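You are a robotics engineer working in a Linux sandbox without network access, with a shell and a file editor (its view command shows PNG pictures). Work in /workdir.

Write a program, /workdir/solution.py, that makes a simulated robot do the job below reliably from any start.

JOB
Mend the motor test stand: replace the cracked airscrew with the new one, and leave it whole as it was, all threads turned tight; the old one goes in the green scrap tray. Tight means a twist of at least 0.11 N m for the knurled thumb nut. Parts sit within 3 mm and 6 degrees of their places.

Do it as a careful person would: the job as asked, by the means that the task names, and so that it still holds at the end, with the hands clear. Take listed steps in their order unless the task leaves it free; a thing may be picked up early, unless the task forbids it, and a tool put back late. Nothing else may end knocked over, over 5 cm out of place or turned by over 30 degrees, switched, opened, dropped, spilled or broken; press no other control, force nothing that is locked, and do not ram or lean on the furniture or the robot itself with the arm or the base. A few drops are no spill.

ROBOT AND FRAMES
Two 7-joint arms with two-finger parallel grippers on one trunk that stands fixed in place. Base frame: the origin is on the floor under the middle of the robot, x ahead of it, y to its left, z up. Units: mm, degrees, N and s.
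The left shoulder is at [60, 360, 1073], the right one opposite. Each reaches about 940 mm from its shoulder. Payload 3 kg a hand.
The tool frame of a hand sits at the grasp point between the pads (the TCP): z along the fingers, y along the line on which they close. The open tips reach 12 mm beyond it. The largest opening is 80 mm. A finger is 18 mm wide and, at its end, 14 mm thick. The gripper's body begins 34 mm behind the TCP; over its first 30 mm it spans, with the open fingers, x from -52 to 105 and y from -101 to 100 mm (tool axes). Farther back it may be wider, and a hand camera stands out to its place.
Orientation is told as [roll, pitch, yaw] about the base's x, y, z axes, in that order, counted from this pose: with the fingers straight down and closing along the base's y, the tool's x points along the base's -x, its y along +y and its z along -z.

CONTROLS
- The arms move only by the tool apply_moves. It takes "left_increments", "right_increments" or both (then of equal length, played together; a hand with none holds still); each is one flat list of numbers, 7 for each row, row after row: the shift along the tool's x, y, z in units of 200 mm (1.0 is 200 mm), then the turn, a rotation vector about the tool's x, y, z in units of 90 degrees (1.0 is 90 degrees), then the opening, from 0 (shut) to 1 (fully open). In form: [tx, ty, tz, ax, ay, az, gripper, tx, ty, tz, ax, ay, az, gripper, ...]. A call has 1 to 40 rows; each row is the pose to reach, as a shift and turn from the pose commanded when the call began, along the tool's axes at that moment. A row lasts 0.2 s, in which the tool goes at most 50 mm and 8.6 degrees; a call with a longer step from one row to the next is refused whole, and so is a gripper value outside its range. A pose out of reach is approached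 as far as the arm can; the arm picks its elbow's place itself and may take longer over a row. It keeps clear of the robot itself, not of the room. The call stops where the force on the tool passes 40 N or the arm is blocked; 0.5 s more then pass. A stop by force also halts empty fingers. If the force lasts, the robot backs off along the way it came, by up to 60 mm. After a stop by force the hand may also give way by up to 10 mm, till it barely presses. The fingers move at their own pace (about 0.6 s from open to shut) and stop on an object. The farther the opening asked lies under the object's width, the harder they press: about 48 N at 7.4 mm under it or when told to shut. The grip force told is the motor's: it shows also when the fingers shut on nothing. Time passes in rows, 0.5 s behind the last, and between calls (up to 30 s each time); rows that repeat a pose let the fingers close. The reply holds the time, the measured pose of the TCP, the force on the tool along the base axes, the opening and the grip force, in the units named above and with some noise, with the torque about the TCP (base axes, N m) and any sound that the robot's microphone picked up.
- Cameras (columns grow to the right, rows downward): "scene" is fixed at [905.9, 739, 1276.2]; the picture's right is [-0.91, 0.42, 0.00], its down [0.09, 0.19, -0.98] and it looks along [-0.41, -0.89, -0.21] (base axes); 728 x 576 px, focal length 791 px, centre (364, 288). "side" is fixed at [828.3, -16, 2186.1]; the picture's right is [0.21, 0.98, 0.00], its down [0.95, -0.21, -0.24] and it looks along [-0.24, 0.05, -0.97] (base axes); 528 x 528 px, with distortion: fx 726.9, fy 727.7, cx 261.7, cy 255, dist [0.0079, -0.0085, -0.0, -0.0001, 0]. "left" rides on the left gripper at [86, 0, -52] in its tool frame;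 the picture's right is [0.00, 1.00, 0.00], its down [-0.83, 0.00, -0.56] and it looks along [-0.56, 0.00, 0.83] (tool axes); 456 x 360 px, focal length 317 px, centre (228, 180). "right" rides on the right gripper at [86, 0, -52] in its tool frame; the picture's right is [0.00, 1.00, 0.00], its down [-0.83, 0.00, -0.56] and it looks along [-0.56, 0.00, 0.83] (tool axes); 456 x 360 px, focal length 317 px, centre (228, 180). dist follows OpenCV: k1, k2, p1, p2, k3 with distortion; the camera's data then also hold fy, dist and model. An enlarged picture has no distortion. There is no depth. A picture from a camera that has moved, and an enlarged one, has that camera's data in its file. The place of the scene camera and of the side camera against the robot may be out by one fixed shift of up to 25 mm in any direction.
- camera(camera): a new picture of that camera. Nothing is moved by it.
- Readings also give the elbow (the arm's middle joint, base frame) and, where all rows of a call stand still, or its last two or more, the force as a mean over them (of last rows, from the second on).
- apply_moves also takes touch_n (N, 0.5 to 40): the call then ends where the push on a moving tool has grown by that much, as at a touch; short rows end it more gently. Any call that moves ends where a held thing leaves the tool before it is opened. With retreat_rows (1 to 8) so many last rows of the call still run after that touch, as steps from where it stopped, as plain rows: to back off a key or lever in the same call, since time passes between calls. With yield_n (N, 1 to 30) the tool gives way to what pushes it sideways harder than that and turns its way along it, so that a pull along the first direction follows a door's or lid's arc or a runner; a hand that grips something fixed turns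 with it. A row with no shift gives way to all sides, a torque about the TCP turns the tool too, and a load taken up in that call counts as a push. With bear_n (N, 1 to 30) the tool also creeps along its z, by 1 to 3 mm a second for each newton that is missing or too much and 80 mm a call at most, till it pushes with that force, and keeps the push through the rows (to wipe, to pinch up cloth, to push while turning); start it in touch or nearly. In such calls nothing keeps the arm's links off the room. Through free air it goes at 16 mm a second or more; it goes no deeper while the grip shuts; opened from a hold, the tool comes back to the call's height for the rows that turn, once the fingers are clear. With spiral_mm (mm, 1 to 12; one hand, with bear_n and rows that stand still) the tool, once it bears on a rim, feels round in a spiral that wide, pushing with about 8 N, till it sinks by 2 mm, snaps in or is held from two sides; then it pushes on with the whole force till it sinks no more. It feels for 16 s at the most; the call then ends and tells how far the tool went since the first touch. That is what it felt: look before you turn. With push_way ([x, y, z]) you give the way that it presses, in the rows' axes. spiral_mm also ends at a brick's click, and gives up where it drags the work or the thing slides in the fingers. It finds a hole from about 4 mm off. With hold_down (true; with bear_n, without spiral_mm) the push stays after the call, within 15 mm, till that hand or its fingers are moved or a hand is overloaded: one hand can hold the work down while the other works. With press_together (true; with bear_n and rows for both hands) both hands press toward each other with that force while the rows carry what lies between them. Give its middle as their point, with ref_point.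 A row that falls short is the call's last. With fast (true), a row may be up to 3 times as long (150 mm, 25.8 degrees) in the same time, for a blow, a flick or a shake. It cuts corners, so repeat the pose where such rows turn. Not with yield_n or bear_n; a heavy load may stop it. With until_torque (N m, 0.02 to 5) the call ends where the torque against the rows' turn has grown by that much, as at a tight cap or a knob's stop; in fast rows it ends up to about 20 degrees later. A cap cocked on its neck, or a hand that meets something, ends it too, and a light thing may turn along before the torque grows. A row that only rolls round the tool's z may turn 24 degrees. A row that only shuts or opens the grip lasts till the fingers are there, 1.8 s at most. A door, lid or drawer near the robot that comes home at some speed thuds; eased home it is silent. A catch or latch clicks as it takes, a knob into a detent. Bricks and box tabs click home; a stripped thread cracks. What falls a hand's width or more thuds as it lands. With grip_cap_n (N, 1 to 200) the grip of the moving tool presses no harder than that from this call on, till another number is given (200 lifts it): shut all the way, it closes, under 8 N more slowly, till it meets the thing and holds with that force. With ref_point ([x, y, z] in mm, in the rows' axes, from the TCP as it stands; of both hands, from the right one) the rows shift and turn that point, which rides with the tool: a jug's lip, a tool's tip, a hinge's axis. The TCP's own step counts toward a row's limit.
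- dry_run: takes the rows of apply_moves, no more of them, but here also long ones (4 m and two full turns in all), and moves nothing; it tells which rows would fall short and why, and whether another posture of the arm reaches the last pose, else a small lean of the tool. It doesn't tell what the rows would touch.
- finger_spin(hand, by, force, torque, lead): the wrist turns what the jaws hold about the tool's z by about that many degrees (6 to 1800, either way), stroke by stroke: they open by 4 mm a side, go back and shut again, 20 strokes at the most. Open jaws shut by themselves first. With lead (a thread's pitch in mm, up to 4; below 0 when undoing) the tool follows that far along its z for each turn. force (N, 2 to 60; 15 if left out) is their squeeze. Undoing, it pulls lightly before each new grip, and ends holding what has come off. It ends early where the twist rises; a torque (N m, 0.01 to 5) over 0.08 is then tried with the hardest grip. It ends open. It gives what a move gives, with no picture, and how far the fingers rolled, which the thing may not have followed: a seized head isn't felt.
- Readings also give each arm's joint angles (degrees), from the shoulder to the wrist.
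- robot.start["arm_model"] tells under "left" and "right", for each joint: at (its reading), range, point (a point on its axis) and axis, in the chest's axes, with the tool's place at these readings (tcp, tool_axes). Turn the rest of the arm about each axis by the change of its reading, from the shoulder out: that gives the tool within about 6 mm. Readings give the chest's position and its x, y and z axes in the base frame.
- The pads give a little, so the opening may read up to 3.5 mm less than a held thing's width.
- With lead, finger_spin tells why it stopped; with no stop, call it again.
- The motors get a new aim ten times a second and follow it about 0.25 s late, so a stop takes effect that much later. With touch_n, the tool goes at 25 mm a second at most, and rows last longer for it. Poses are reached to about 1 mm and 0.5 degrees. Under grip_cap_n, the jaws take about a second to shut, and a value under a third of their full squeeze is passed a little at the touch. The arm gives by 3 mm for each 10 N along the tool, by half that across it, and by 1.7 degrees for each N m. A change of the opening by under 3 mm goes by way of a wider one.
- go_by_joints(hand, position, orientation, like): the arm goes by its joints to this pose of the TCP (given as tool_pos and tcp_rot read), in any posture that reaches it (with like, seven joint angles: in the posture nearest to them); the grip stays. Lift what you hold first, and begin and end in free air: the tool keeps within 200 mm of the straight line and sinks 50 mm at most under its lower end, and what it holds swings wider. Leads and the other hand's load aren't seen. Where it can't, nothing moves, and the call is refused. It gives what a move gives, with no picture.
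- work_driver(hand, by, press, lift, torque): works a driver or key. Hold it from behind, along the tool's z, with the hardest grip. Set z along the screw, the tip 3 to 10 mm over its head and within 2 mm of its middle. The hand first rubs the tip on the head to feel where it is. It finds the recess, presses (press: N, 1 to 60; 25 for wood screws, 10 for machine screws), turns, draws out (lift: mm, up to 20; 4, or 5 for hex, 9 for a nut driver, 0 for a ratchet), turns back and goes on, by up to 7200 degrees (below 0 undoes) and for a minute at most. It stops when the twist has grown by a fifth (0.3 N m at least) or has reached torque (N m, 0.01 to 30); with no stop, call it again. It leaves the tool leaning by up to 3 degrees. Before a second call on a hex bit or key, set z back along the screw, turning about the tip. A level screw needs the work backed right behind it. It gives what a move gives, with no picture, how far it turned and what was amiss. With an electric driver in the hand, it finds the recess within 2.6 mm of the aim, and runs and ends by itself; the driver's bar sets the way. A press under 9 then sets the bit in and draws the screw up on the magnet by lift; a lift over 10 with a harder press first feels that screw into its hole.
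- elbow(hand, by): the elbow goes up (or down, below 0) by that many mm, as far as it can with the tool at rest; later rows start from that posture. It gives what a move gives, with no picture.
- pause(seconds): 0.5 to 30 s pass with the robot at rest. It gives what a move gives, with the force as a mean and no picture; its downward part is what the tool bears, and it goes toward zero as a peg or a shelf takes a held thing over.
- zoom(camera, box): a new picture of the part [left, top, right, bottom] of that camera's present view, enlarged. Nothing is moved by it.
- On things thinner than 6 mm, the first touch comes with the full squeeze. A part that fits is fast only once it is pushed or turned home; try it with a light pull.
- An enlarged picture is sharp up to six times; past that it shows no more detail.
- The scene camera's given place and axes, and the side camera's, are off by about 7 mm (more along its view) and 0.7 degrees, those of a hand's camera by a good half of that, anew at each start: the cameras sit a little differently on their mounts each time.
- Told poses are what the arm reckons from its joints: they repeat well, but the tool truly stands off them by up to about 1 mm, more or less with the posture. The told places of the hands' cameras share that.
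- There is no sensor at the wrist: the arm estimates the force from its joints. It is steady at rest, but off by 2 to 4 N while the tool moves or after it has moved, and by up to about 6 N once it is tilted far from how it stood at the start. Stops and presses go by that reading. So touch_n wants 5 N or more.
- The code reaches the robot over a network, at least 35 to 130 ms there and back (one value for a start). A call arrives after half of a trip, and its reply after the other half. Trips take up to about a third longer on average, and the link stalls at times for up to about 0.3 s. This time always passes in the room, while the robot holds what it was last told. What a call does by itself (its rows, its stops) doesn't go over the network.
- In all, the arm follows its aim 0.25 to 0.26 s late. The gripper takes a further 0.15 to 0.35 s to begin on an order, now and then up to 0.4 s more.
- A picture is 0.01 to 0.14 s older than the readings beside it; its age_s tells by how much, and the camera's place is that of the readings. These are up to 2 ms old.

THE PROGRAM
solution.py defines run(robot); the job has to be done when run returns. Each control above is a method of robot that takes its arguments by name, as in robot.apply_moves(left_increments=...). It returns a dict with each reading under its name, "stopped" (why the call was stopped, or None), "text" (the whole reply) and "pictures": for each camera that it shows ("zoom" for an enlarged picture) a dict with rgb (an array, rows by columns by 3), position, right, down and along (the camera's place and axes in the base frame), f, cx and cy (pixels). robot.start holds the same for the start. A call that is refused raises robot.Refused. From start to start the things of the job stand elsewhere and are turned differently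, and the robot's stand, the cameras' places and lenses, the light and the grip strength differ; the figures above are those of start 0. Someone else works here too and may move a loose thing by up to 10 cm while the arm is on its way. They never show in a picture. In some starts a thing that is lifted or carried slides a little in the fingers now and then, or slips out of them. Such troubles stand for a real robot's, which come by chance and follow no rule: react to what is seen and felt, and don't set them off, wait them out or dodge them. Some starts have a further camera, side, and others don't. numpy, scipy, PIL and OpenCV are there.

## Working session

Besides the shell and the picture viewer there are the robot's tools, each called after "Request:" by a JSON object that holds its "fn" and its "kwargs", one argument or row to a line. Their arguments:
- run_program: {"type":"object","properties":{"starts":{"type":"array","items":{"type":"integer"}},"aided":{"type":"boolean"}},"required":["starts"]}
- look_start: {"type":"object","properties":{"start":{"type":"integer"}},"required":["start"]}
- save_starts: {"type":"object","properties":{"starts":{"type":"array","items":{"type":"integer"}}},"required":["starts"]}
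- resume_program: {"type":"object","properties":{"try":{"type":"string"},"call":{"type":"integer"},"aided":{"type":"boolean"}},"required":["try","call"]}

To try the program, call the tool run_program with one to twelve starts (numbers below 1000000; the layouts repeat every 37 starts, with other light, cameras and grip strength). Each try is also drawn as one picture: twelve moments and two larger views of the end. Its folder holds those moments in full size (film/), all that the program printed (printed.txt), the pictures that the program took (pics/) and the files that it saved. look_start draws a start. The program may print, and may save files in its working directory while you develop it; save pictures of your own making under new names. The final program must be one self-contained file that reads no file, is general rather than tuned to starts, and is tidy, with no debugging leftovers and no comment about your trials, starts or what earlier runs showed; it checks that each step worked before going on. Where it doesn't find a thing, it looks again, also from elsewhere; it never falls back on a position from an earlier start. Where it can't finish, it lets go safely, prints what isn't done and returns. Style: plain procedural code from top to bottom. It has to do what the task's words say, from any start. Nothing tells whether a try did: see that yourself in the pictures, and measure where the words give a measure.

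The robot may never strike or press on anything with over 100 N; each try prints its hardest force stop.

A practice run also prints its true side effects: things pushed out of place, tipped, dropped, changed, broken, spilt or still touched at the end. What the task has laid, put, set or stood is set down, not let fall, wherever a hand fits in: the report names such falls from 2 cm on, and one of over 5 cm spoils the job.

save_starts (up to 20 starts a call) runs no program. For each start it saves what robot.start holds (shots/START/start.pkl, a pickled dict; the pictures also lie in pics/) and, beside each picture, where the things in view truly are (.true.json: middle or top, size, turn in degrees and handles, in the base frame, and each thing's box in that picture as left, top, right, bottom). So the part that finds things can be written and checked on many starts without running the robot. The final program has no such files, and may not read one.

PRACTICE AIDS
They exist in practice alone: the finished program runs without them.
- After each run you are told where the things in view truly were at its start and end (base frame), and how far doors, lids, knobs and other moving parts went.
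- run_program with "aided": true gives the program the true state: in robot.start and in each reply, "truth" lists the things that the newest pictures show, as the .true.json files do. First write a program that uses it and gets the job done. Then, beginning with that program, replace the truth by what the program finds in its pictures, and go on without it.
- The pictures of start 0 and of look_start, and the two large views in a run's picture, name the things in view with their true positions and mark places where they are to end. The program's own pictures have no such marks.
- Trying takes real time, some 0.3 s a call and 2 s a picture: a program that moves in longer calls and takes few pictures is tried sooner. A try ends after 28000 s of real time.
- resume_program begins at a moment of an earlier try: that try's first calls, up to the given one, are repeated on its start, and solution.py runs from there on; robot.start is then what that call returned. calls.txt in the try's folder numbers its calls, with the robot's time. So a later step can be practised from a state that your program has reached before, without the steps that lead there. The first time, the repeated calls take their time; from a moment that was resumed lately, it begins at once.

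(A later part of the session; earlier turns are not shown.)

```bash
cd /workdir; wc -l parts/*.py; cat parts/a_head.py parts/b_vision.py
```

```text
  190 parts/a_head.py
  299 parts/b_vision.py
  177 parts/c_motion.py
  164 parts/d_plan.py
  110 parts/e_find.py
  297 parts/f_handle.py
  220 parts/g_steps.py
 1457 total
"""Mend the motor test stand: change the cracked airscrew for the new one.

The spinner and the thumb nut come off and are stood on the bench, the old airscrew goes into the
scrap tray, and the new airscrew, the nut and the spinner go on.  Things are found by laying their
outlines over the edges in the hand cameras' pictures.  Units are mm, degrees and N.  The position
of a part is a point on its bore where the fingers hold it, and its own z runs along that bore.
"""
import itertools
from types import SimpleNamespace

import cv2
import numpy as np
from scipy import ndimage
from scipy.spatial.transform import Rotation

UP = np.array([0.0, 0.0, 1.0])

# The robot
HANDS = ('left', 'right')
SIDE = {'left': 1, 'right': -1}
MID_YAW = {'left': -65, 'right': 65}    # the wrist turns YAW_RANGE either way from here
YAW_RANGE = 145
REACH = 705                             # shoulder to wrist, a little short of a straight arm
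CAMERA_PLACE = np.array([86.0, 0.0, -52.0])
CAMERA_AXES = np.array([[0, 1, 0], [-0.8271, 0, -0.5621], [-0.5621, 0, 0.8271]])
BODY_EDGES = [(-26, -55), (-17, -34), (17, -34), (26, -55)]     # x and z in the tool frame
MOUNT_EDGES = [(-53, -46), (50, -70), (75, -64), (100, -51), (113, -73)]
HAND_FRONT = np.array([(x, y, z) for x, z in BODY_EDGES for y in range(-100, 101, 20)]
                      + [(x, y, z) for x, z in MOUNT_EDGES for y in (-18, 0, 18)])
FINGER_ENDS = np.array([(x, y, 12) for x in (-9, 9) for y in (-1, 1)], float)

# The parts: profiles as (radius, height), the edge of one blade, and heights over the bench
SPINNER = [(14.1, -12), (14.05, 2), (13.35, 6), (12.4, 10), (10.8, 14), (8.7, 18), (6.4, 21), (3.9, 23.5), (0.3, 25)]
NUT = [(9.85, -6.5), (9.85, 6.5)]
BLADE = [(10, 5.7, -1.6), (15, 6.3, -1.7), (21, 9.5, -2.7), (28, 11.9, -3.5), (38, 10.9, -3.7), (50, 7.5, -2.8),
         (65, 3.4, -1.4), (80, 1.2, -0.7), (88.5, 0, 1.2), (85.6, -6.5, 2), (81.3, -10.5, 2.2), (76, -12.6, 2.3),
         (65, -13.2, 2.8), (50, -12.6, 3.7), (35, -10.9, 4), (22, -9.1, 3.3), (11, -6.8, 1.6)]
BLADE_NORMAL = np.array([0, 0.238, 0.9713])    # near the tip
TRAY_RIM = np.array([(107.5, 37.5, 25), (-107.5, 37.5, 25), (-107.5, -37.5, 25), (107.5, -37.5, 25), (107.5, 37.5, 25)])
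TRAY_FLOOR, AIRSCREW_SEAT, NUT_SEAT, SPINNER_SEAT = 4, 103.5, 116.5, 123
SHAFT_TOP, NUT_TOP, SPINNER_TOP, CLUTTER_TOP = 119, 123, 148, 90
THREAD_PITCH = 1.0
TIGHT = 0.2                             # N m, with a margin over the 0.11 that is asked for
AWKWARD = 3                             # the cost of a grip from which it is worth making room first
GOES = 24                               # at one step, before it is given up

job = SimpleNamespace()


class Failed(Exception):
    """A step cannot be finished."""


class Blocked(Failed):
    """An arm does not get where it was sent."""


class Slipped(Exception):
    """The held part has left the fingers."""


# ---------------------------------------------------------------- geometry and outlines

def turned(yaw, pitch=0, roll=0):
    return Rotation.from_euler('xyz', np.stack(np.broadcast_arrays(roll, pitch, yaw), -1), degrees=True).as_matrix()


def tool_rotation(yaw, pitch=0, roll=0):
    return turned(yaw, pitch, roll) * [-1, 1, -1]


def yaw_of(rot):
    """The heading at right angles to the y axis, which stays level however far a thing is pitched."""
    return np.degrees(np.arctan2(-rot[0, 1], rot[1, 1]))


def tilt_of(rot, yaw):
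    """How far the z axis leans from the vertical toward that heading."""
    return np.degrees(np.arctan2(rot[0, 2] * np.cos(np.radians(yaw)) + rot[1, 2] * np.sin(np.radians(yaw)), rot[2, 2]))


def is_lying(rot):
    return abs(rot[2, 2]) < 0.7


def rest_height(part, rot):
    return part.radius if is_lying(rot) else part.below


def nearest(angle, to, period):
    """The angle, shifted by whole periods to lie nearest to another."""
    return (angle - to + period / 2) % period - period / 2 + to


def span(part, skew):
    """How wide a part is for fingers that come round it so far from square."""
    return part.width * np.cos(np.radians(skew)) + 2 * part.above * np.sin(np.radians(abs(skew)))


def unit(vector):
    return vector / np.linalg.norm(vector)


def apart(a, b):
    """Level distance between two points."""
    return np.linalg.norm((a - b)[..., :2], axis=-1)


def at_height(pos, height):
    return np.array([pos[0], pos[1], height])


def stand_point(height):
    return job.stand.pos + height * UP


def on_shaft(pos):
    return apart(pos, job.stand.pos) < 6 and pos[2] > job.bench + AIRSCREW_SEAT - 6


def sits_true(part):
    """Is a part known to be down on its seat, and an airscrew turned as the old one was?"""
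    askew = part.length and (part.rot[2, 2] < 0 or abs(nearest(yaw_of(part.rot) - job.blade_yaw, 0, 180)) > 3.5)
    return part.known and on_shaft(part.pos) and abs(part.pos[2] - job.bench - part.seat) < 1.8 and not askew


def lies_in_tray(part):
    tips = part.pos + np.outer([-1, 1], (part.length + part.radius - 1) * part.rot[:, 0])
    return (np.abs((tips - job.tray.pos) @ job.tray.rot) < [108, 34, 18]).all()


def plan_grid(middle, half, cell):
    steps = np.arange(-half, half + cell / 2, cell)
    return middle + np.stack([*np.meshgrid(steps, steps), np.zeros((len(steps), len(steps)))], -1)


def ring(radius, height, count=48):
    angle = np.linspace(0, 2 * np.pi, count + 1)
    return np.stack([radius * np.cos(angle), radius * np.sin(angle), np.full(count + 1, height)], 1)


def strokes(points, length):
    """A polyline cut into pieces of about that length."""
    points = np.asarray(points, float)
    way = np.append(0, np.cumsum(np.linalg.norm(np.diff(points, axis=0), axis=1)))
    marks = np.linspace(0, way[-1], max(2, int(way[-1] / length) + 1))
    cuts = np.stack([np.interp(marks, way, column) for column in points.T], 1)
    return np.stack([cuts[:-1], cuts[1:]], 1)


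def silhouette(profile, eye):
    """The contour of a convex turned body as seen from eye."""
    cloud = np.concatenate([ring(radius, height) for radius, height in profile])
    local = (cloud - eye) @ np.linalg.svd((cloud.mean(0) - eye)[None])[2].T
    hull = cv2.convexHull((1000 * local[:, 1:] / local[:, :1]).astype(np.float32), returnPoints=False)[:, 0]
    return strokes(cloud[np.append(hull, hull[0])], 1)


def spinner_outline(eye):
    return silhouette(SPINNER, eye)


def nut_outline(eye):
    face = np.copysign(6.5, eye[2])
    return np.concatenate([silhouette(NUT, eye), strokes(ring(9.85, face), 1), strokes(ring(3.1, face), 0.5)])


def airscrew_outline(eye):
    blade, face = strokes(BLADE, 3), np.copysign(5.5, eye[2])
    return np.concatenate([blade, blade * [-1, -1, 1], strokes(ring(9, face), 2), strokes(ring(3.2, face), 1.5)])


def stand_outline(eye):
    """The spinner with the airscrew's blades under it."""
    blade = strokes(BLADE, 3)[2:-2] + (AIRSCREW_SEAT - SPINNER_SEAT) * UP
    return np.concatenate([silhouette(SPINNER, eye), blade, blade * [-1, -1, 1]])


def tray_outline(eye):
    return np.concatenate([strokes(TRAY_RIM, 6), strokes(TRAY_RIM - np.sign(TRAY_RIM) * [3.5, 3.5, 0], 6)])


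def finger_outline(opening):
    """The edges of both fingers that face the hand's camera, in the tool frame."""
    edges = [[(9, 0.5, 10.4), (9, 14.3, 10.4)], [(9, 9.2, 10), (9, 9.2, -5)], [(9, 14.3, 10), (9, 14.3, -5)],
             [(9, 0, -4.9), (9, 8, -4.9)], [(9, 8.5, -5), (1, 8.5, -5)], [(9, 15.5, -5), (9, 18.3, -9.5)]]
    finger = np.concatenate([strokes(edge, 1) for edge in edges]) + [0, opening / 2, 0]
    return np.concatenate([finger, finger * [1, -1, 1]])


# ---------------------------------------------------------------- pictures

def edge_map(image):
    """Edges of even strength whatever their contrast, as the cosine and sine of twice their normal's angle."""
    gx, gy = cv2.Sobel(image, cv2.CV_32F, 1, 0), cv2.Sobel(image, cv2.CV_32F, 0, 1)
    power = (gx * gx + gy * gy).sum(2)
    scale = cv2.dilate(power, np.ones((5, 5))) + 3 * np.median(power) + 4
    return np.dstack([(gx * gx - gy * gy).sum(2) / scale, (2 * gx * gy).sum(2) / scale])


def edge_codes(ends):
    """What edge_map holds along strokes with these ends."""
    step = ends[:, 1] - ends[:, 0]
    angle = 2 * np.arctan2(step[:, 0], -step[:, 1])
    return np.stack([np.cos(angle), np.sin(angle)], 1).astype(np.float32)


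def take_view(hand):
    if not job.arms[hand].calibrated:
        calibrate_camera(hand)
    picture = job.robot.camera(camera=hand)['pictures'][hand]
    pos, rot = pose(hand)
    rgb = cv2.GaussianBlur(np.asarray(picture['rgb'], np.float32), (0, 0), 1)
    return SimpleNamespace(rgb=rgb, edges=edge_map(rgb), eye=pos + rot @ job.arms[hand].camera, f=picture['f'],
                           axes=CAMERA_AXES @ rot.T, centre=np.array([picture['cx'], picture['cy']]) - 0.5)


def project(view, points):
    local = (points - view.eye) @ view.axes.T
    return view.centre + view.f * local[..., :2] / np.maximum(local[..., 2:], 1)


def ray(view, pixel):
    return unit(np.append((np.asarray(pixel) - view.centre) / view.f, 1) @ view.axes)


def on_level(view, way, height):
    """Where a ray from the camera comes down to that height."""
    return view.eye + way * (height - view.eye[2]) / min(way[2], -0.05)


def sample(image, pixels):
    """The image at these pixels, zero outside it."""
    rows = pixels.reshape(-1, pixels.shape[-2], 2).astype(np.float32)
    return cv2.remap(image, rows, None, cv2.INTER_LINEAR).reshape(pixels.shape[:-1] + image.shape[2:])


def shift(way):
    return np.append(way, [0, 0, 0])


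def twist(way):
    return np.append([0, 0, 0], way)


def displaced(pos, rot, motion):
    return pos + motion[:3], Rotation.from_rotvec(np.radians(motion[3:])).as_matrix() @ rot


def trace(view, outline, pos, rot, freedoms):
    """An outline's pixels, the edges to expect there and their flow with each freedom; None if it is out of view."""
    lines = outline((view.eye - pos) @ rot)
    ends = project(view, pos + lines @ rot.T)
    inside = ((ends > 0) & (ends < view.rgb.shape[1::-1])).all((1, 2))
    if inside.mean() < 0.45:
        return None
    middles = lines[inside].mean(1)
    pixels = project(view, pos + middles @ rot.T)
    nudged = [displaced(pos, rot, motion / 10) for motion in freedoms]
    flows = np.array([10 * (project(view, p + middles @ r.T) - pixels) for p, r in nudged], np.float32)
    return SimpleNamespace(edges=view.edges, pixels=np.float32(pixels), codes=edge_codes(ends[inside]), flows=flows)


def fit(views, outline, pos, rot, freedoms):
    """Move an outline within its freedoms onto the pictures' edges, coarse to fine: position, rotation, score."""
    freedoms, step = np.array(freedoms, float), 2.0
    while True:
        traces = [line for view in views if (line := trace(view, outline, pos, rot, freedoms))]
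        if not traces:
            return pos, rot, 0.0
        spans = np.max([np.sqrt((line.flows ** 2).sum(2).mean(1)) for line in traces], 0)
        while np.prod(2 * np.ceil(spans / step) + 1) > 12000:
            step *= 1.25
        counts = np.ceil(spans / step - 0.2).clip(1).astype(int)
        grid = np.array(list(itertools.product(*[np.linspace(-1, 1, 2 * n + 1) for n in counts])), np.float32)
        scores = 0
        for line in traces:
            edges = line.edges if step < 1.5 else cv2.GaussianBlur(line.edges, (0, 0), step / 2)
            found = sample(edges, line.pixels + np.tensordot(grid, line.flows, 1))
            scores += found.reshape(len(grid), -1) @ line.codes.ravel() / len(line.codes) / len(traces)
        pos, rot = displaced(pos, rot, grid[scores.argmax()] @ freedoms)
        if step < 0.3:
            return pos, rot, float(scores.max())
        freedoms *= np.minimum(0.7, 1.5 / counts)[:, None]
        step /= 2


def fit_part(views, part, pos, rot, across, deep, tip=0):
    """Fit a part, free by so much across the bench, along the last line of sight, and to tip unless it stands."""
    freedoms = [shift([across, 0, 0]), shift([0, across, 0])]
    if part is not job.tray:
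        freedoms.append(shift(deep * unit(pos - views[-1].eye)))
    if part.length or is_lying(rot):
        freedoms.append(twist(UP * (max(5, across) if part.length else 25)))
        if tip and part is not job.tray:
            freedoms.append(twist(tip * rot[:, 1]))
    return fit(views, part.outline, pos, rot, freedoms)


def is_red(rgb):
    red, green, blue = np.moveaxis(rgb, -1, 0)
    return (red > 1.45 * np.maximum(green, blue) + 4) & (np.abs(green - blue) < 0.22 * red)


def is_brass(rgb):
    tint = np.median((rgb + 1) / (rgb.mean(2, keepdims=True) + 1), (0, 1))
    red, green, blue = np.moveaxis(rgb / tint, -1, 0)
    return (blue < 0.72 * green - 1) & (green > 0.68 * red) & (green < 1.05 * red)


def is_green(rgb):
    red, green, blue = np.moveaxis(rgb, -1, 0)
    return (green > 1.4 * red + 2) & (green > 1.1 * blue)


def shade(view, pos, rot):
    """How bright an airscrew's darker blade is against what lies around it."""
    grey, blade = view.rgb.mean(2), (np.array(BLADE[2:7]) + BLADE[15:10:-1]) / 2
    blades = np.median(sample(grey, project(view, pos + np.stack([blade, blade * [-1, -1, 1]]) @ rot.T)), 1)
    around = sample(grey, project(view, pos + np.stack([ring(radius, 0) for radius in (40, 60, 80, 100)])))
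    return blades[blades > 0].min() / np.percentile(around[around > 0], 65) if blades.any() and around.any() else 0


def colour_match(view, part, pos, rot):
    """How well an airscrew has its shade, or a round part's colour fills its contour and ends there; up to 1."""
    if part is job.tray:
        return 1
    if part.length:
        return 1 - np.clip(abs(shade(view, pos, rot) - part.shade), 0, 0.55)
    pixels = project(view, pos + silhouette(part.profile, (view.eye - pos) @ rot)[:, 0] @ rot.T)
    middle = pixels.mean(0)
    rings = np.stack([middle + share * (pixels - middle) for share in (0.4, 0.6, 0.8, 1.3)])
    shares = sample(part.colour(view.rgb).astype(np.float32), rings).mean(1)
    return shares[:3].mean() - shares[3]


def likeness(view, part, pos, rot):
    """How much a picture looks like the part in about this pose, by its edges and its colour."""
    slack = np.linalg.norm(pos - view.eye) / 100
    pos, rot, score = fit([view], part.outline, pos, rot, [shift(slack * way) for way in view.axes[:2]])
    return score * min(1, 0.2 + colour_match(view, part, pos, rot))


def patches(view, part):
    """For each patch of a round part's colour: its direction, and how far off the part would be to look so big."""
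    mask = cv2.morphologyEx(part.colour(view.rgb).astype(np.uint8), cv2.MORPH_OPEN, np.ones((3, 3)))
    _, _, stats, middles = cv2.connectedComponentsWithStats(ndimage.binary_fill_holes(mask).astype(np.uint8))
    face = 2.6 * part.radius ** 2 + 0.5 * part.radius * (part.below + part.above)
    return [(ray(view, middle), view.f * np.sqrt(face / area))
            for middle, area in zip(middles[1:], stats[1:, cv2.CC_STAT_AREA]) if area > 40]


def attitudes(part):
    """A round part standing, and lying with its bore to all sides."""
    return [np.eye(3)] + [turned(yaw, part.tilts[1]) for yaw in range(0, part.period, 45)]


def round_guesses(view, part):
    """Where a nut or spinner may be: on the shaft, or behind a patch of its colour on the bench or on the post."""
    guesses = [(stand_point(part.seat + 3), np.eye(3))]
    for (way, distance), (level, extent) in itertools.product(patches(view, part), [(0, 400), (job.stand.above, 40)]):
        middle = on_level(view, way, job.bench + level + part.radius)
        if 0.6 < distance / np.linalg.norm(middle - view.eye) < 1.8 and apart(middle, job.stand.pos) < extent:
            guesses += [(middle - (part.above - part.below) / 4 * rot[:, 2], rot) for rot in attitudes(part)]
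    return guesses


def airscrew_guesses(view, part):
    """Where an airscrew may be: on the shaft, or at the best matches of its outline laid flat, either way up."""
    cell, half = 1.5, 66
    grid = plan_grid(on_level(view, view.axes[2], job.bench + 12), 300, cell)
    pixels = project(view, grid)
    seen = cv2.erode(sample(np.ones(view.rgb.shape[:2], np.float32), pixels), np.ones((5, 5))) > 0.99
    edges = (edge_map(sample(view.rgb, pixels)) * seen[..., None]).astype(np.float32)
    edges = cv2.GaussianBlur(edges, (0, 0), 1) - cv2.GaussianBlur(edges, (0, 0), 3)
    edges = cv2.copyMakeBorder(edges, half, half, half, half, cv2.BORDER_CONSTANT)
    turns = [turned(yaw, tilt) for tilt in part.tilts for yaw in range(0, 180, 3)]
    best, which = np.zeros(grid.shape[:2], np.float32), np.zeros(grid.shape[:2], int)
    for index, rot in enumerate(turns):
        lines = airscrew_outline(UP @ rot) @ rot.T
        ends = (lines - lines[..., 2:] * view.axes[2] / view.axes[2, 2])[..., :2] / cell + half
        columns, rows = ends.mean(1).round().astype(int).T
        pattern = np.zeros((2 * half + 1, 2 * half + 1, 2), np.float32)
        pattern[rows, columns] = edge_codes(ends)
        match = cv2.matchTemplate(edges, pattern, cv2.TM_CCORR)
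        which[match > best] = index
        best = np.maximum(best, match)
    guesses = [(stand_point(part.seat + 3), turned(job.blade_yaw + yaw)) for yaw in range(0, 180, 10)]
    for _ in range(8):
        row, column = np.unravel_index(best.argmax(), best.shape)
        rot = turns[which[row, column]]
        guesses += [(grid[row, column], rot), (grid[row, column], rot @ turned(0, 180))]
        cv2.circle(best, (int(column), int(row)), 12, 0, -1)
    return guesses


def tray_guesses(view, tray):
    """Green areas of the tray's size."""
    cell = 3
    grid = plan_grid(on_level(view, view.axes[2], job.bench + tray.above), 360, cell)
    green = sample(is_green(view.rgb).astype(np.uint8), project(view, grid))
    green = cv2.morphologyEx(green, cv2.MORPH_CLOSE, np.ones((13, 13)))
    guesses = []
    for contour in cv2.findContours(green, cv2.RETR_EXTERNAL, cv2.CHAIN_APPROX_SIMPLE)[0]:
        middle, (first, second), yaw = cv2.minAreaRect(contour)
        if 195 < cell * max(first, second) < 260 and 60 < cell * min(first, second) < 110:
            pos = grid[0, 0] + [cell * middle[0], cell * middle[1], -tray.above]
            guesses.append((pos, turned(yaw if first > second else yaw + 90)))
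    return guesses


def note_pose(view, part, pos, rot):
    """Keep a fitted pose, set true where it all but lies flat, on the bench or on its seat."""
    yaw = yaw_of(rot)
    for tilt in part.tilts:
        if abs(nearest(tilt_of(rot, yaw) - tilt, 0, 360)) < 4:
            rot = turned(yaw, tilt)
    for level in (job.bench + rest_height(part, rot), job.bench + part.seat):
        if abs(pos[2] - level) < 3:
            pos = on_level(view, unit(pos - view.eye), level)
    part.pos, part.rot, part.known = pos, rot, True


def may_rest(part, pos, rot):
    """Could a part rest in this pose: not sunk into bare bench, not afloat, and not where its twin is?"""
    height = pos[2] - job.bench - rest_height(part, rot)
    highest = 130 if apart(pos, job.stand.pos) < 45 else 35 if part.length else 16
    twins = [other for other in job.things if other is not part and other.outline is part.outline and other.known]
    lowest = -5 if part.length or not unseen(at_height(pos, job.bench)[None])[0] else -25
    return lowest < height < highest and all(np.linalg.norm(pos - twin.pos) > 12 for twin in twins)


def spot(views, part):
    """Look for a part all over the last picture, check the likeliest poses in all of them, and note the best."""
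    view, across = views[-1], 10 if part is job.tray else 6
    fits = [fit_part([view], part, pos, rot, across, 14) for pos, rot in part.guesses(view, part)]
    fits.sort(key=lambda result: -result[2] * colour_match(view, part, *result[:2]))
    best = part.least_score
    for pos, rot, _ in fits[:8]:
        if len(views) > 1:
            pos, rot, _ = fit_part(views, part, pos, rot, 3, 20, tip=14)
        score = np.mean([likeness(each, part, pos, rot) for each in views])
        score -= 0.08 * sum(np.linalg.norm(pos - decoy) < 12 for decoy in part.decoys)
        if score > best and may_rest(part, pos, rot):
            best = score
            note_pose(view, part, pos, rot)
    return part.known


def confirm(view, part):
    """Measure a part closely where it is thought to be, standing or lying; False if it is not there."""
    best, part.known, guesses = 0.28, False, [(part.pos, part.rot)]
    if not part.length and not on_shaft(part.pos):
        guesses += [(pos, rot) for pos, rot in round_guesses(view, part) if np.linalg.norm(pos - part.pos) < 40]
    for pos, rot in guesses:
        pos, rot, score = fit_part([view], part, pos, rot, 6, 8)
        score *= min(1, 0.2 + colour_match(view, part, pos, rot))
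        if score > best and may_rest(part, pos, rot):
            best = score + 0.02
            note_pose(view, part, pos, rot)
    return part.known


def confirm_tray(view):
    """Measure the tray closely, with an airscrew in front of it; False if it is not where it was."""
    tray = job.tray
    freedoms = [shift(8 * tray.rot[:, 0]), shift(9 * tray.rot[:, 1]), twist(4 * UP)]
    pos, rot, score = fit([view], tray_outline, tray.pos, tray.rot, freedoms)
    sides = pos + np.array([(x, y, 15) for x in range(-90, 91, 10) for y in (-34, 34)]) @ rot.T
    green = sample(np.where(is_green(view.rgb), 1, -1).astype(np.float32), project(view, sides))
    tray.known = score > tray.least_score and green.sum() > 0
    if tray.known:
        tray.pos, tray.rot = pos, rot
    return tray.known


def bare_bench(view):
    """The plain, evenly coloured area of a picture that surrounds the stand."""
    logs = np.log(cv2.GaussianBlur(view.rgb, (0, 0), 1) + 20)
    detail = np.abs(logs - cv2.GaussianBlur(logs, (0, 0), 3)).max(2)
    labels = ndimage.label(cv2.erode((detail < 0.022).astype(np.uint8), np.ones((5, 5))))[0]
    around = project(view, job.stand.pos + np.concatenate([ring(radius, 0) for radius in (80, 100, 120, 140)]))
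    votes = np.bincount(ndimage.map_coordinates(labels, around.T[::-1], order=0), minlength=2)
    area = labels == 1 + votes[1:].argmax()
    hue = logs - logs.mean(2, keepdims=True)
    area &= np.abs(hue - np.median(hue[area], 0)).max(2) < 0.09
    return cv2.dilate(area.astype(np.uint8), np.ones((7, 7)))
```

```bash
cd /workdir; cat parts/c_motion.py parts/d_plan.py
```

```text
# ---------------------------------------------------------------- moving

def pose(hand):
    roll, pitch, yaw = job.reply[hand + '_tcp_rot']
    return np.array(job.reply[hand + '_tool_pos'], float), tool_rotation(yaw, pitch, roll)


def tcp(hand):
    return pose(hand)[0]


def wrist_yaw(hand):
    return nearest(yaw_of(pose(hand)[1]), MID_YAW[hand], 360)


def load_pose(hand):
    pos, rot = pose(hand)
    return pos + rot @ job.arms[hand].offset, rot @ job.arms[hand].hold


def note_load(hand, part_pos, part_rot):
    """Keep how the held part sits in the fingers."""
    pos, rot = pose(hand)
    job.arms[hand].offset, job.arms[hand].hold = (part_pos - pos) @ rot, rot.T @ part_rot


def shoulder(hand):
    return np.array(job.robot.start['chest position']) + [60, 360 * SIDE[hand], 0]


def stretch(hand, pos, rot):
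    """How far the wrist is from the shoulder with the tool at this pose."""
    axis = rot[..., 2]
    arm = pos - 207 * axis - shoulder(hand)
    along = (arm * axis).sum(-1)
    return np.hypot(np.linalg.norm(arm - along[..., None] * axis, axis=-1) - 88, along)


def in_reach(hand, pos, rot):
    """The position, drawn toward the shoulder as far as the arm needs."""
    points = pos + np.outer(np.arange(0, 400, 2), unit(at_height(shoulder(hand), pos[2]) - pos))
    return points[np.argmax(stretch(hand, points, rot) <= REACH)]


def clear_height(hand, pitch):
    """How high the TCP has to be for the hand and its load to pass over the stand."""
    arm, points, top = job.arms[hand], np.concatenate([HAND_FRONT, FINGER_ENDS]), SPINNER_TOP + 14
    if arm.held:
        load = arm.offset + arm.held.outline(500 * unit(np.ones(3)))[:, 0] @ arm.hold.T
        points, top = np.concatenate([points, load]), NUT_TOP + 9
    return job.bench + top - (points @ tool_rotation(0, pitch)[2]).min()


def order(hand, control, /, **arguments):
    """Make one call to the robot; tell why it stopped, and raise Slipped if it lost what it held."""
    job.reply = getattr(job.robot, control)(**arguments)
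    job.heard += job.reply['text']
    stop, arm = job.reply['stopped'] or '', job.arms[hand]
    if arm.held and 'left the tool' in stop:
        job.reply = job.robot.pause(seconds=0.5)
    if arm.held and job.reply[hand + '_opening'] < arm.gripped - 3:
        part, arm.held = arm.held, None
        part.pos = load_pose(hand)[0]
        set_fingers(hand, part.width + 10)
        raise Slipped(part.name)
    return stop


def send_rows(hand, motions, **options):
    rows = [float(value) for motion in motions for value in (*motion, job.arms[hand].opening / 80)]
    return order(hand, 'apply_moves', **{hand + '_increments': rows}, **options)


def stay(hand, **options):
    return send_rows(hand, np.zeros((4, 6)), **options)


def set_fingers(hand, opening, **options):
    if opening != job.arms[hand].opening:
        job.arms[hand].opening = opening
        stay(hand, **options)


def next_rows(hand, legs):
    """As many rows along these legs as one call takes, and the legs that are then left."""
    arm, (start, rot), rows = job.arms[hand], pose(hand), []
    pos, angles = start, np.array([wrist_yaw(hand), tilt_of(-rot, wrist_yaw(hand))])
    for index, (end, step, *attitude) in enumerate(legs):
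        arm.yaw, arm.pitch = attitude or (arm.yaw, arm.pitch)
        swing = [arm.yaw, arm.pitch] - angles
        count = int(max(np.linalg.norm(end - pos) / step, np.linalg.norm(swing) / 7.5)) + 1
        for share in np.append(np.arange(1, count + 1), count) / count:
            point, tool = pos + share * (end - pos), tool_rotation(*angles + share * swing)
            if share < 1 and abs(swing[0]) > 20 and step > 10:
                point = in_reach(hand, point, tool)
            turn = Rotation.from_matrix(rot.T @ tool).as_rotvec(degrees=True)
            if len(rows) == 40 or np.linalg.norm(turn) > 165:
                return rows, legs[index:]
            rows.append(np.append((point - start) @ rot / 200, turn / 90))
        pos, angles = end, angles + swing
    return rows, []


def move(hand, *legs, **options):
    """Go along straight legs, each (end, mm a row) or (end, mm a row, yaw, pitch); tell why the arm stopped, if so."""
    for _ in range(6):
        rows, legs = next_rows(hand, legs)
        stop = send_rows(hand, rows, **options)
        if stop or not legs:
            break
    return stop


def go(hand, *legs, within=4):
    """Move through free air, and make sure of getting there."""
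    end = legs[-1][0]
    for _ in range(3):
        stop = move(hand, *legs)
        if stop and 'left the tool' not in stop:
            raise Blocked(f'the {hand} arm was stopped: {stop}')
        if np.linalg.norm(tcp(hand) - end) < within:
            return
        legs = legs if stop else legs[-1:]
    if np.linalg.norm(tcp(hand) - end) > 4:
        raise Blocked(f'the {hand} arm does not get to {end.round()}')


def glide(hand, pos, rot, step):
    """Go straight through free air to a pose of any orientation, turning evenly on the way."""
    start, start_rot = pose(hand)
    way, turn = (pos - start) @ start_rot, Rotation.from_matrix(start_rot.T @ rot).as_rotvec(degrees=True)
    count = int(max(np.linalg.norm(way) / step, np.linalg.norm(turn) / 7.5)) + 1
    send_rows(hand, np.outer(np.arange(1, count + 3).clip(0, count) / count, np.append(way / 200, turn / 90)))
    if np.linalg.norm(tcp(hand) - pos) > 4 or np.abs(pose(hand)[1] - rot).max() > 0.07:
        raise Blocked(f'the {hand} arm does not get to {pos.round()}')


def legs_over(hand, pos, yaw, pitch):
    """The way up and over the top of the stand to a pose above pos; none if the hand is about there."""
    arm, (start, rot) = job.arms[hand], pose(hand)
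    if apart(pos, start) < 12 and abs(yaw - arm.yaw) < 10 and abs(pitch - arm.pitch) < 6:
        return []
    height = max(clear_height(hand, arm.pitch), clear_height(hand, pitch))
    legs = [(in_reach(hand, at_height(start, height), rot), 25)] if start[2] < height - 2 else []
    return legs + [(in_reach(hand, at_height(pos, max(pos[2], height)), tool_rotation(yaw, pitch)), 35, yaw, pitch)]


def rest_place(hand):
    return np.array([430, 430 * SIDE[hand], clear_height(hand, 0) + 50])


def rest(hand):
    go(hand, *legs_over(hand, rest_place(hand), 0, 0), (rest_place(hand), 25, 0, 0))
    job.arms[hand].resting = True


def make_way(hand):
    for other in HANDS:
        if other != hand and not job.arms[other].resting:
            rest(other)
    job.arms[hand].resting = False


def travel(hand, pos, yaw, pitch=0, within=4):
    """Go to a pose by way of the top of the stand, with the other hand out of the way."""
    make_way(hand)
    go(hand, *legs_over(hand, pos, yaw, pitch), (pos, 25, yaw, pitch), within=within)


def view_from_above(hand, target, yaw, height):
    """A picture with the target in its middle, as far as the arm reaches."""
    rot = tool_rotation(yaw)
    travel(hand, in_reach(hand, target + rot[:, 0] * (0.68 * (height + 52) - 86) + height * UP, rot), yaw, within=200)
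    set_fingers(hand, 80)
    return take_view(hand)


# ---------------------------------------------------------------- choosing grips and places

def clearance(points, part):
    """How far points are from the nearest known thing at their height, other than this part."""
    gaps = np.full(points.shape[:-1], 99.0)
    for other in job.things + job.fixtures:
        if other.name != part.name and other.known:
            offset = (points - other.pos) @ turned(yaw_of(other.rot))
            beyond = np.abs(offset[..., :2]) - [other.length, other.breadth]
            gap = apart(beyond.clip(0), 0) - other.radius
            if other is job.tray and lies_in_tray(part):
                gap = np.maximum(gap, -beyond.max(-1))
            beside = (offset[..., 2] < other.above + 2) & (offset[..., 2] > -other.below - 25)
            gaps = np.where(beside, np.minimum(gaps, gap), gaps)
    return gaps


def finger_room(part, point, tool, opening):
    """How far the ends of the fingers, this far open at this pose, are from other things."""
    ends = np.concatenate([FINGER_ENDS * [1, thickness, 1] for thickness in (0.1, 9, 18)])
    ends = ends + np.multiply.outer(opening / 2, np.sign(ends) * [0, 1, 0])
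    return clearance(np.expand_dims(point, -2) + ends @ np.swapaxes(tool, -1, -2), part).min(-1)


def unseen(points):
    """Which points are low enough to meet clutter, and have not been seen with bare bench behind them."""
    bare = np.any([sample(mask, project(view, points)) > 0 for view, mask in job.survey], 0)
    return ~bare & (points[..., 2] < job.bench + CLUTTER_TOP)


def approach(part, pos, rot, grip):
    """The TCP's way to a grip: a point back along the fingers, one straight over the grip, and the grip itself."""
    tool, underside = tool_rotation(grip.yaw, grip.pitch), pos - rest_height(part, rot) * UP
    raised = underside[2] > job.bench + 13
    tips = part.radius - 8 if is_lying(rot) else 2.5 if raised else 1.5
    height = tips - (FINGER_ENDS @ tool[..., 2, :].T).min(0)
    point = underside + np.multiply.outer(height, UP)
    over = point + (26 if raised else 8) * UP
    return over - 40 * tool[..., 2], over, point


def heading(part, rot, yaw):
    """The yaw nearest to this one at which the fingers close across a part's blades and across its bore."""
    return nearest(yaw_of(rot), yaw, 180) if part.length or is_lying(rot) else yaw


def grips(hand, part, pos, rot):
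    """All ways for a hand to hold a part in this pose, each with a cost that tells how awkward it is.

    The lean of a grip is the hand's pitch against the part, and its skew is how far from square it
    takes a lying part, which only serves to bring that nearer.
    """
    yaws = {round(heading(part, rot, MID_YAW[hand] + turn), 3) for turn in range(-180, 180, 15)}
    skews = range(-60, 91, 30) if is_lying(rot) and not part.length else (0,)
    ways = [(yaw + skew, nearest(lean + tilt_of(rot, yaw), 0, part.period), lean, skew, 0.0)
            for yaw, lean, skew in itertools.product(yaws, part.leans, skews)]
    ways = np.rec.fromrecords(ways, names='yaw,pitch,lean,skew,cost')
    tool, (back, over, point) = tool_rotation(ways.yaw, ways.pitch), approach(part, pos, rot, ways)
    usable = ((abs(ways.yaw - MID_YAW[hand]) <= YAW_RANGE) & (abs(ways.pitch) <= 86)
              & (np.maximum(stretch(hand, back, tool), stretch(hand, point, tool)) <= REACH)
              & (point[:, 2] + (tool[:, 2] @ HAND_FRONT.T).min(1) > job.bench + 4))
    ways, tool, back, over, point = (values[usable] for values in (ways, tool, back, over, point))
    if not len(ways):
        return ways
    stations = [start - depth * tool[..., 2] for start in (point, over) for depth in (0, 30, 60, 90)]
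    front = HAND_FRONT @ tool.transpose(0, 2, 1)
    swept = np.concatenate([station[:, None] + front for station in stations + [back + 40 * UP, back + 80 * UP]], 1)
    gap = clearance(swept, part).min(1)
    room = 99 if on_shaft(pos) else finger_room(part, point, tool, span(part, ways.skew) + 7)
    ends = point[:, None] + FINGER_ENDS * [1, 25, 1] @ tool.transpose(0, 2, 1)
    body = np.concatenate([station[:, None] + front for station in (point, back)], 1)
    blind = unseen(body) * (job.bench + CLUTTER_TOP - body[..., 2]) / CLUTTER_TOP
    ways.cost = (3 * (1 - gap.clip(0, 25) / 25) ** 2 + 3.5 * np.sqrt(blind.mean(1)) + 4 * blind.max(1) ** 3
                 + np.interp(room, [-4, 0, 8], [5, 1, 0]) + unseen(ends).mean(1)
                 + abs(ways.pitch) / 60 + (ways.pitch / 60) ** 2 + np.sqrt(abs(ways.skew)) / 3
                 + abs(ways.yaw - MID_YAW[hand]) / 1000 + 0.25 * (hand != job.main_hand)
                 + (part is job.nut) * (ways.lean != 0))
    failures = np.zeros(len(ways))
    for place, other_hand, grip in part.bad_grips:
        if other_hand == hand and np.linalg.norm(place - pos) < 10:
            failures += (abs(ways.yaw - grip.yaw) < 25) & (abs(ways.pitch - grip.pitch) < 12)
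    ways.cost += 2 * failures
    return ways[(gap > 3) & (failures < 4)]


def all_grips(part, pos, rot):
    return {hand: grips(hand, part, pos, rot) for hand in HANDS}


def least_cost(choices):
    return min(ways.cost.min(initial=20) for ways in choices.values())


def awkwardness(part, pos):
    """The cost of the easiest grip on a part if it lay there."""
    return least_cost(all_grips(part, pos, part.rot))


def same_hold(first, second):
    return (first.lean == second.lean) & (first.skew == second.skew)


def plan_carry(picks, puts):
    """The hand and the grips that take a part most easily from one pose to another; None if no hand can."""
    plans = []
    for hand in HANDS:
        first, second = picks[hand][:, None], puts[hand][None]
        costs = first.cost + second.cost + abs(first.yaw - second.yaw) / 400
        costs[~same_hold(first, second)] = np.inf
        if np.isfinite(costs).any():
            row, column = np.unravel_index(costs.argmin(), costs.shape)
            plans.append(SimpleNamespace(hand=hand, cost=costs.min(), pick=picks[hand][row], put=puts[hand][column]))
    return min(plans, key=lambda plan: plan.cost, default=None)


def free_places(part):
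    """Poses in which a part would rest on bare bench the same way up as now, the roomiest and nearest first."""
    tilt = min(part.tilts, key=lambda tilt: abs(np.cos(np.radians(tilt)) - part.rot[2, 2]))
    tilt = 0 if part.period == 180 and not part.length and not is_lying(part.rot) else tilt
    upright = not part.length and tilt == 0
    spots = plan_grid(job.stand.pos, 240, 10 if upright else 20).reshape(-1, 3)
    around = spots[:, None] + np.concatenate([ring(radius, 0, 16) for radius in (35, 50, 65)])
    costs = (unseen(around) | (clearance(around, part) < 0)).mean(1) + apart(spots, job.stand.pos) / 400
    if not part.length:
        offset = spots - job.stand.pos
        costs += ((80 - SIDE[job.main_hand] * offset[:, 1]).clip(0) / 150 + (45 - clearance(spots, part)).clip(0) / 40
                  + (85 - abs(offset @ turned(job.blade_yaw)[:, 1])).clip(0) / 100)
    reach = part.length or (0 if upright else 15)
    cover = np.concatenate([ring(radius, 0, 8) + [x, 0, 0] for radius in (8, part.radius + 2)
                            for x in np.unique(np.linspace(-reach, reach, 9))])
    places = []
    for yaw in [0] if upright else range(0, part.period, 15 if part.length else 30):
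        points, rot = spots[:, None] + cover @ turned(yaw).T, turned(yaw, tilt)
        free = ~(unseen(points) | (clearance(points, part) < 5)).any(1)
        places += [(cost, pos + rest_height(part, rot) * UP, rot) for cost, pos in zip(costs[free], spots[free])]
    return sorted(places, key=lambda place: place[0])


def route(part, goal=None):
    """The easiest first carry of a part: straight to the goal, or to a free place on the way. Gives plan and place."""
    picks, puts = all_grips(part, part.pos, part.rot), goal and all_grips(part, *goal)
    plan, place = goal and plan_carry(picks, puts), None
    best, least = plan.cost - 1 if plan else np.inf, least_cost(picks) + (least_cost(puts) if goal else 0)
    for cost, pos, rot in free_places(part)[:500]:
        if cost + least > best:
            break
        holds = all_grips(part, pos, rot)
        first, second = plan_carry(picks, holds), goal and plan_carry(holds, puts)
        if goal:
            cost += second.cost if second else 100 + apart(pos, goal[0]) / 100
        if first and first.cost + cost < best:
            best, plan, place = first.cost + cost, first, (pos, rot)
    if not plan:
        raise Failed(f'no hand can take the {part.name} from where it lies')
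    return plan, place


def best_put(hand, pos, rot):
    """The grip at that pose to which the hand can bring what it holds; None if there is none."""
    arm = job.arms[hand]
    ways = grips(hand, arm.held, pos, rot)
    return min(ways[same_hold(ways, arm.grip)], key=lambda way: way.cost + abs(way.yaw - arm.yaw) / 400, default=None)
```

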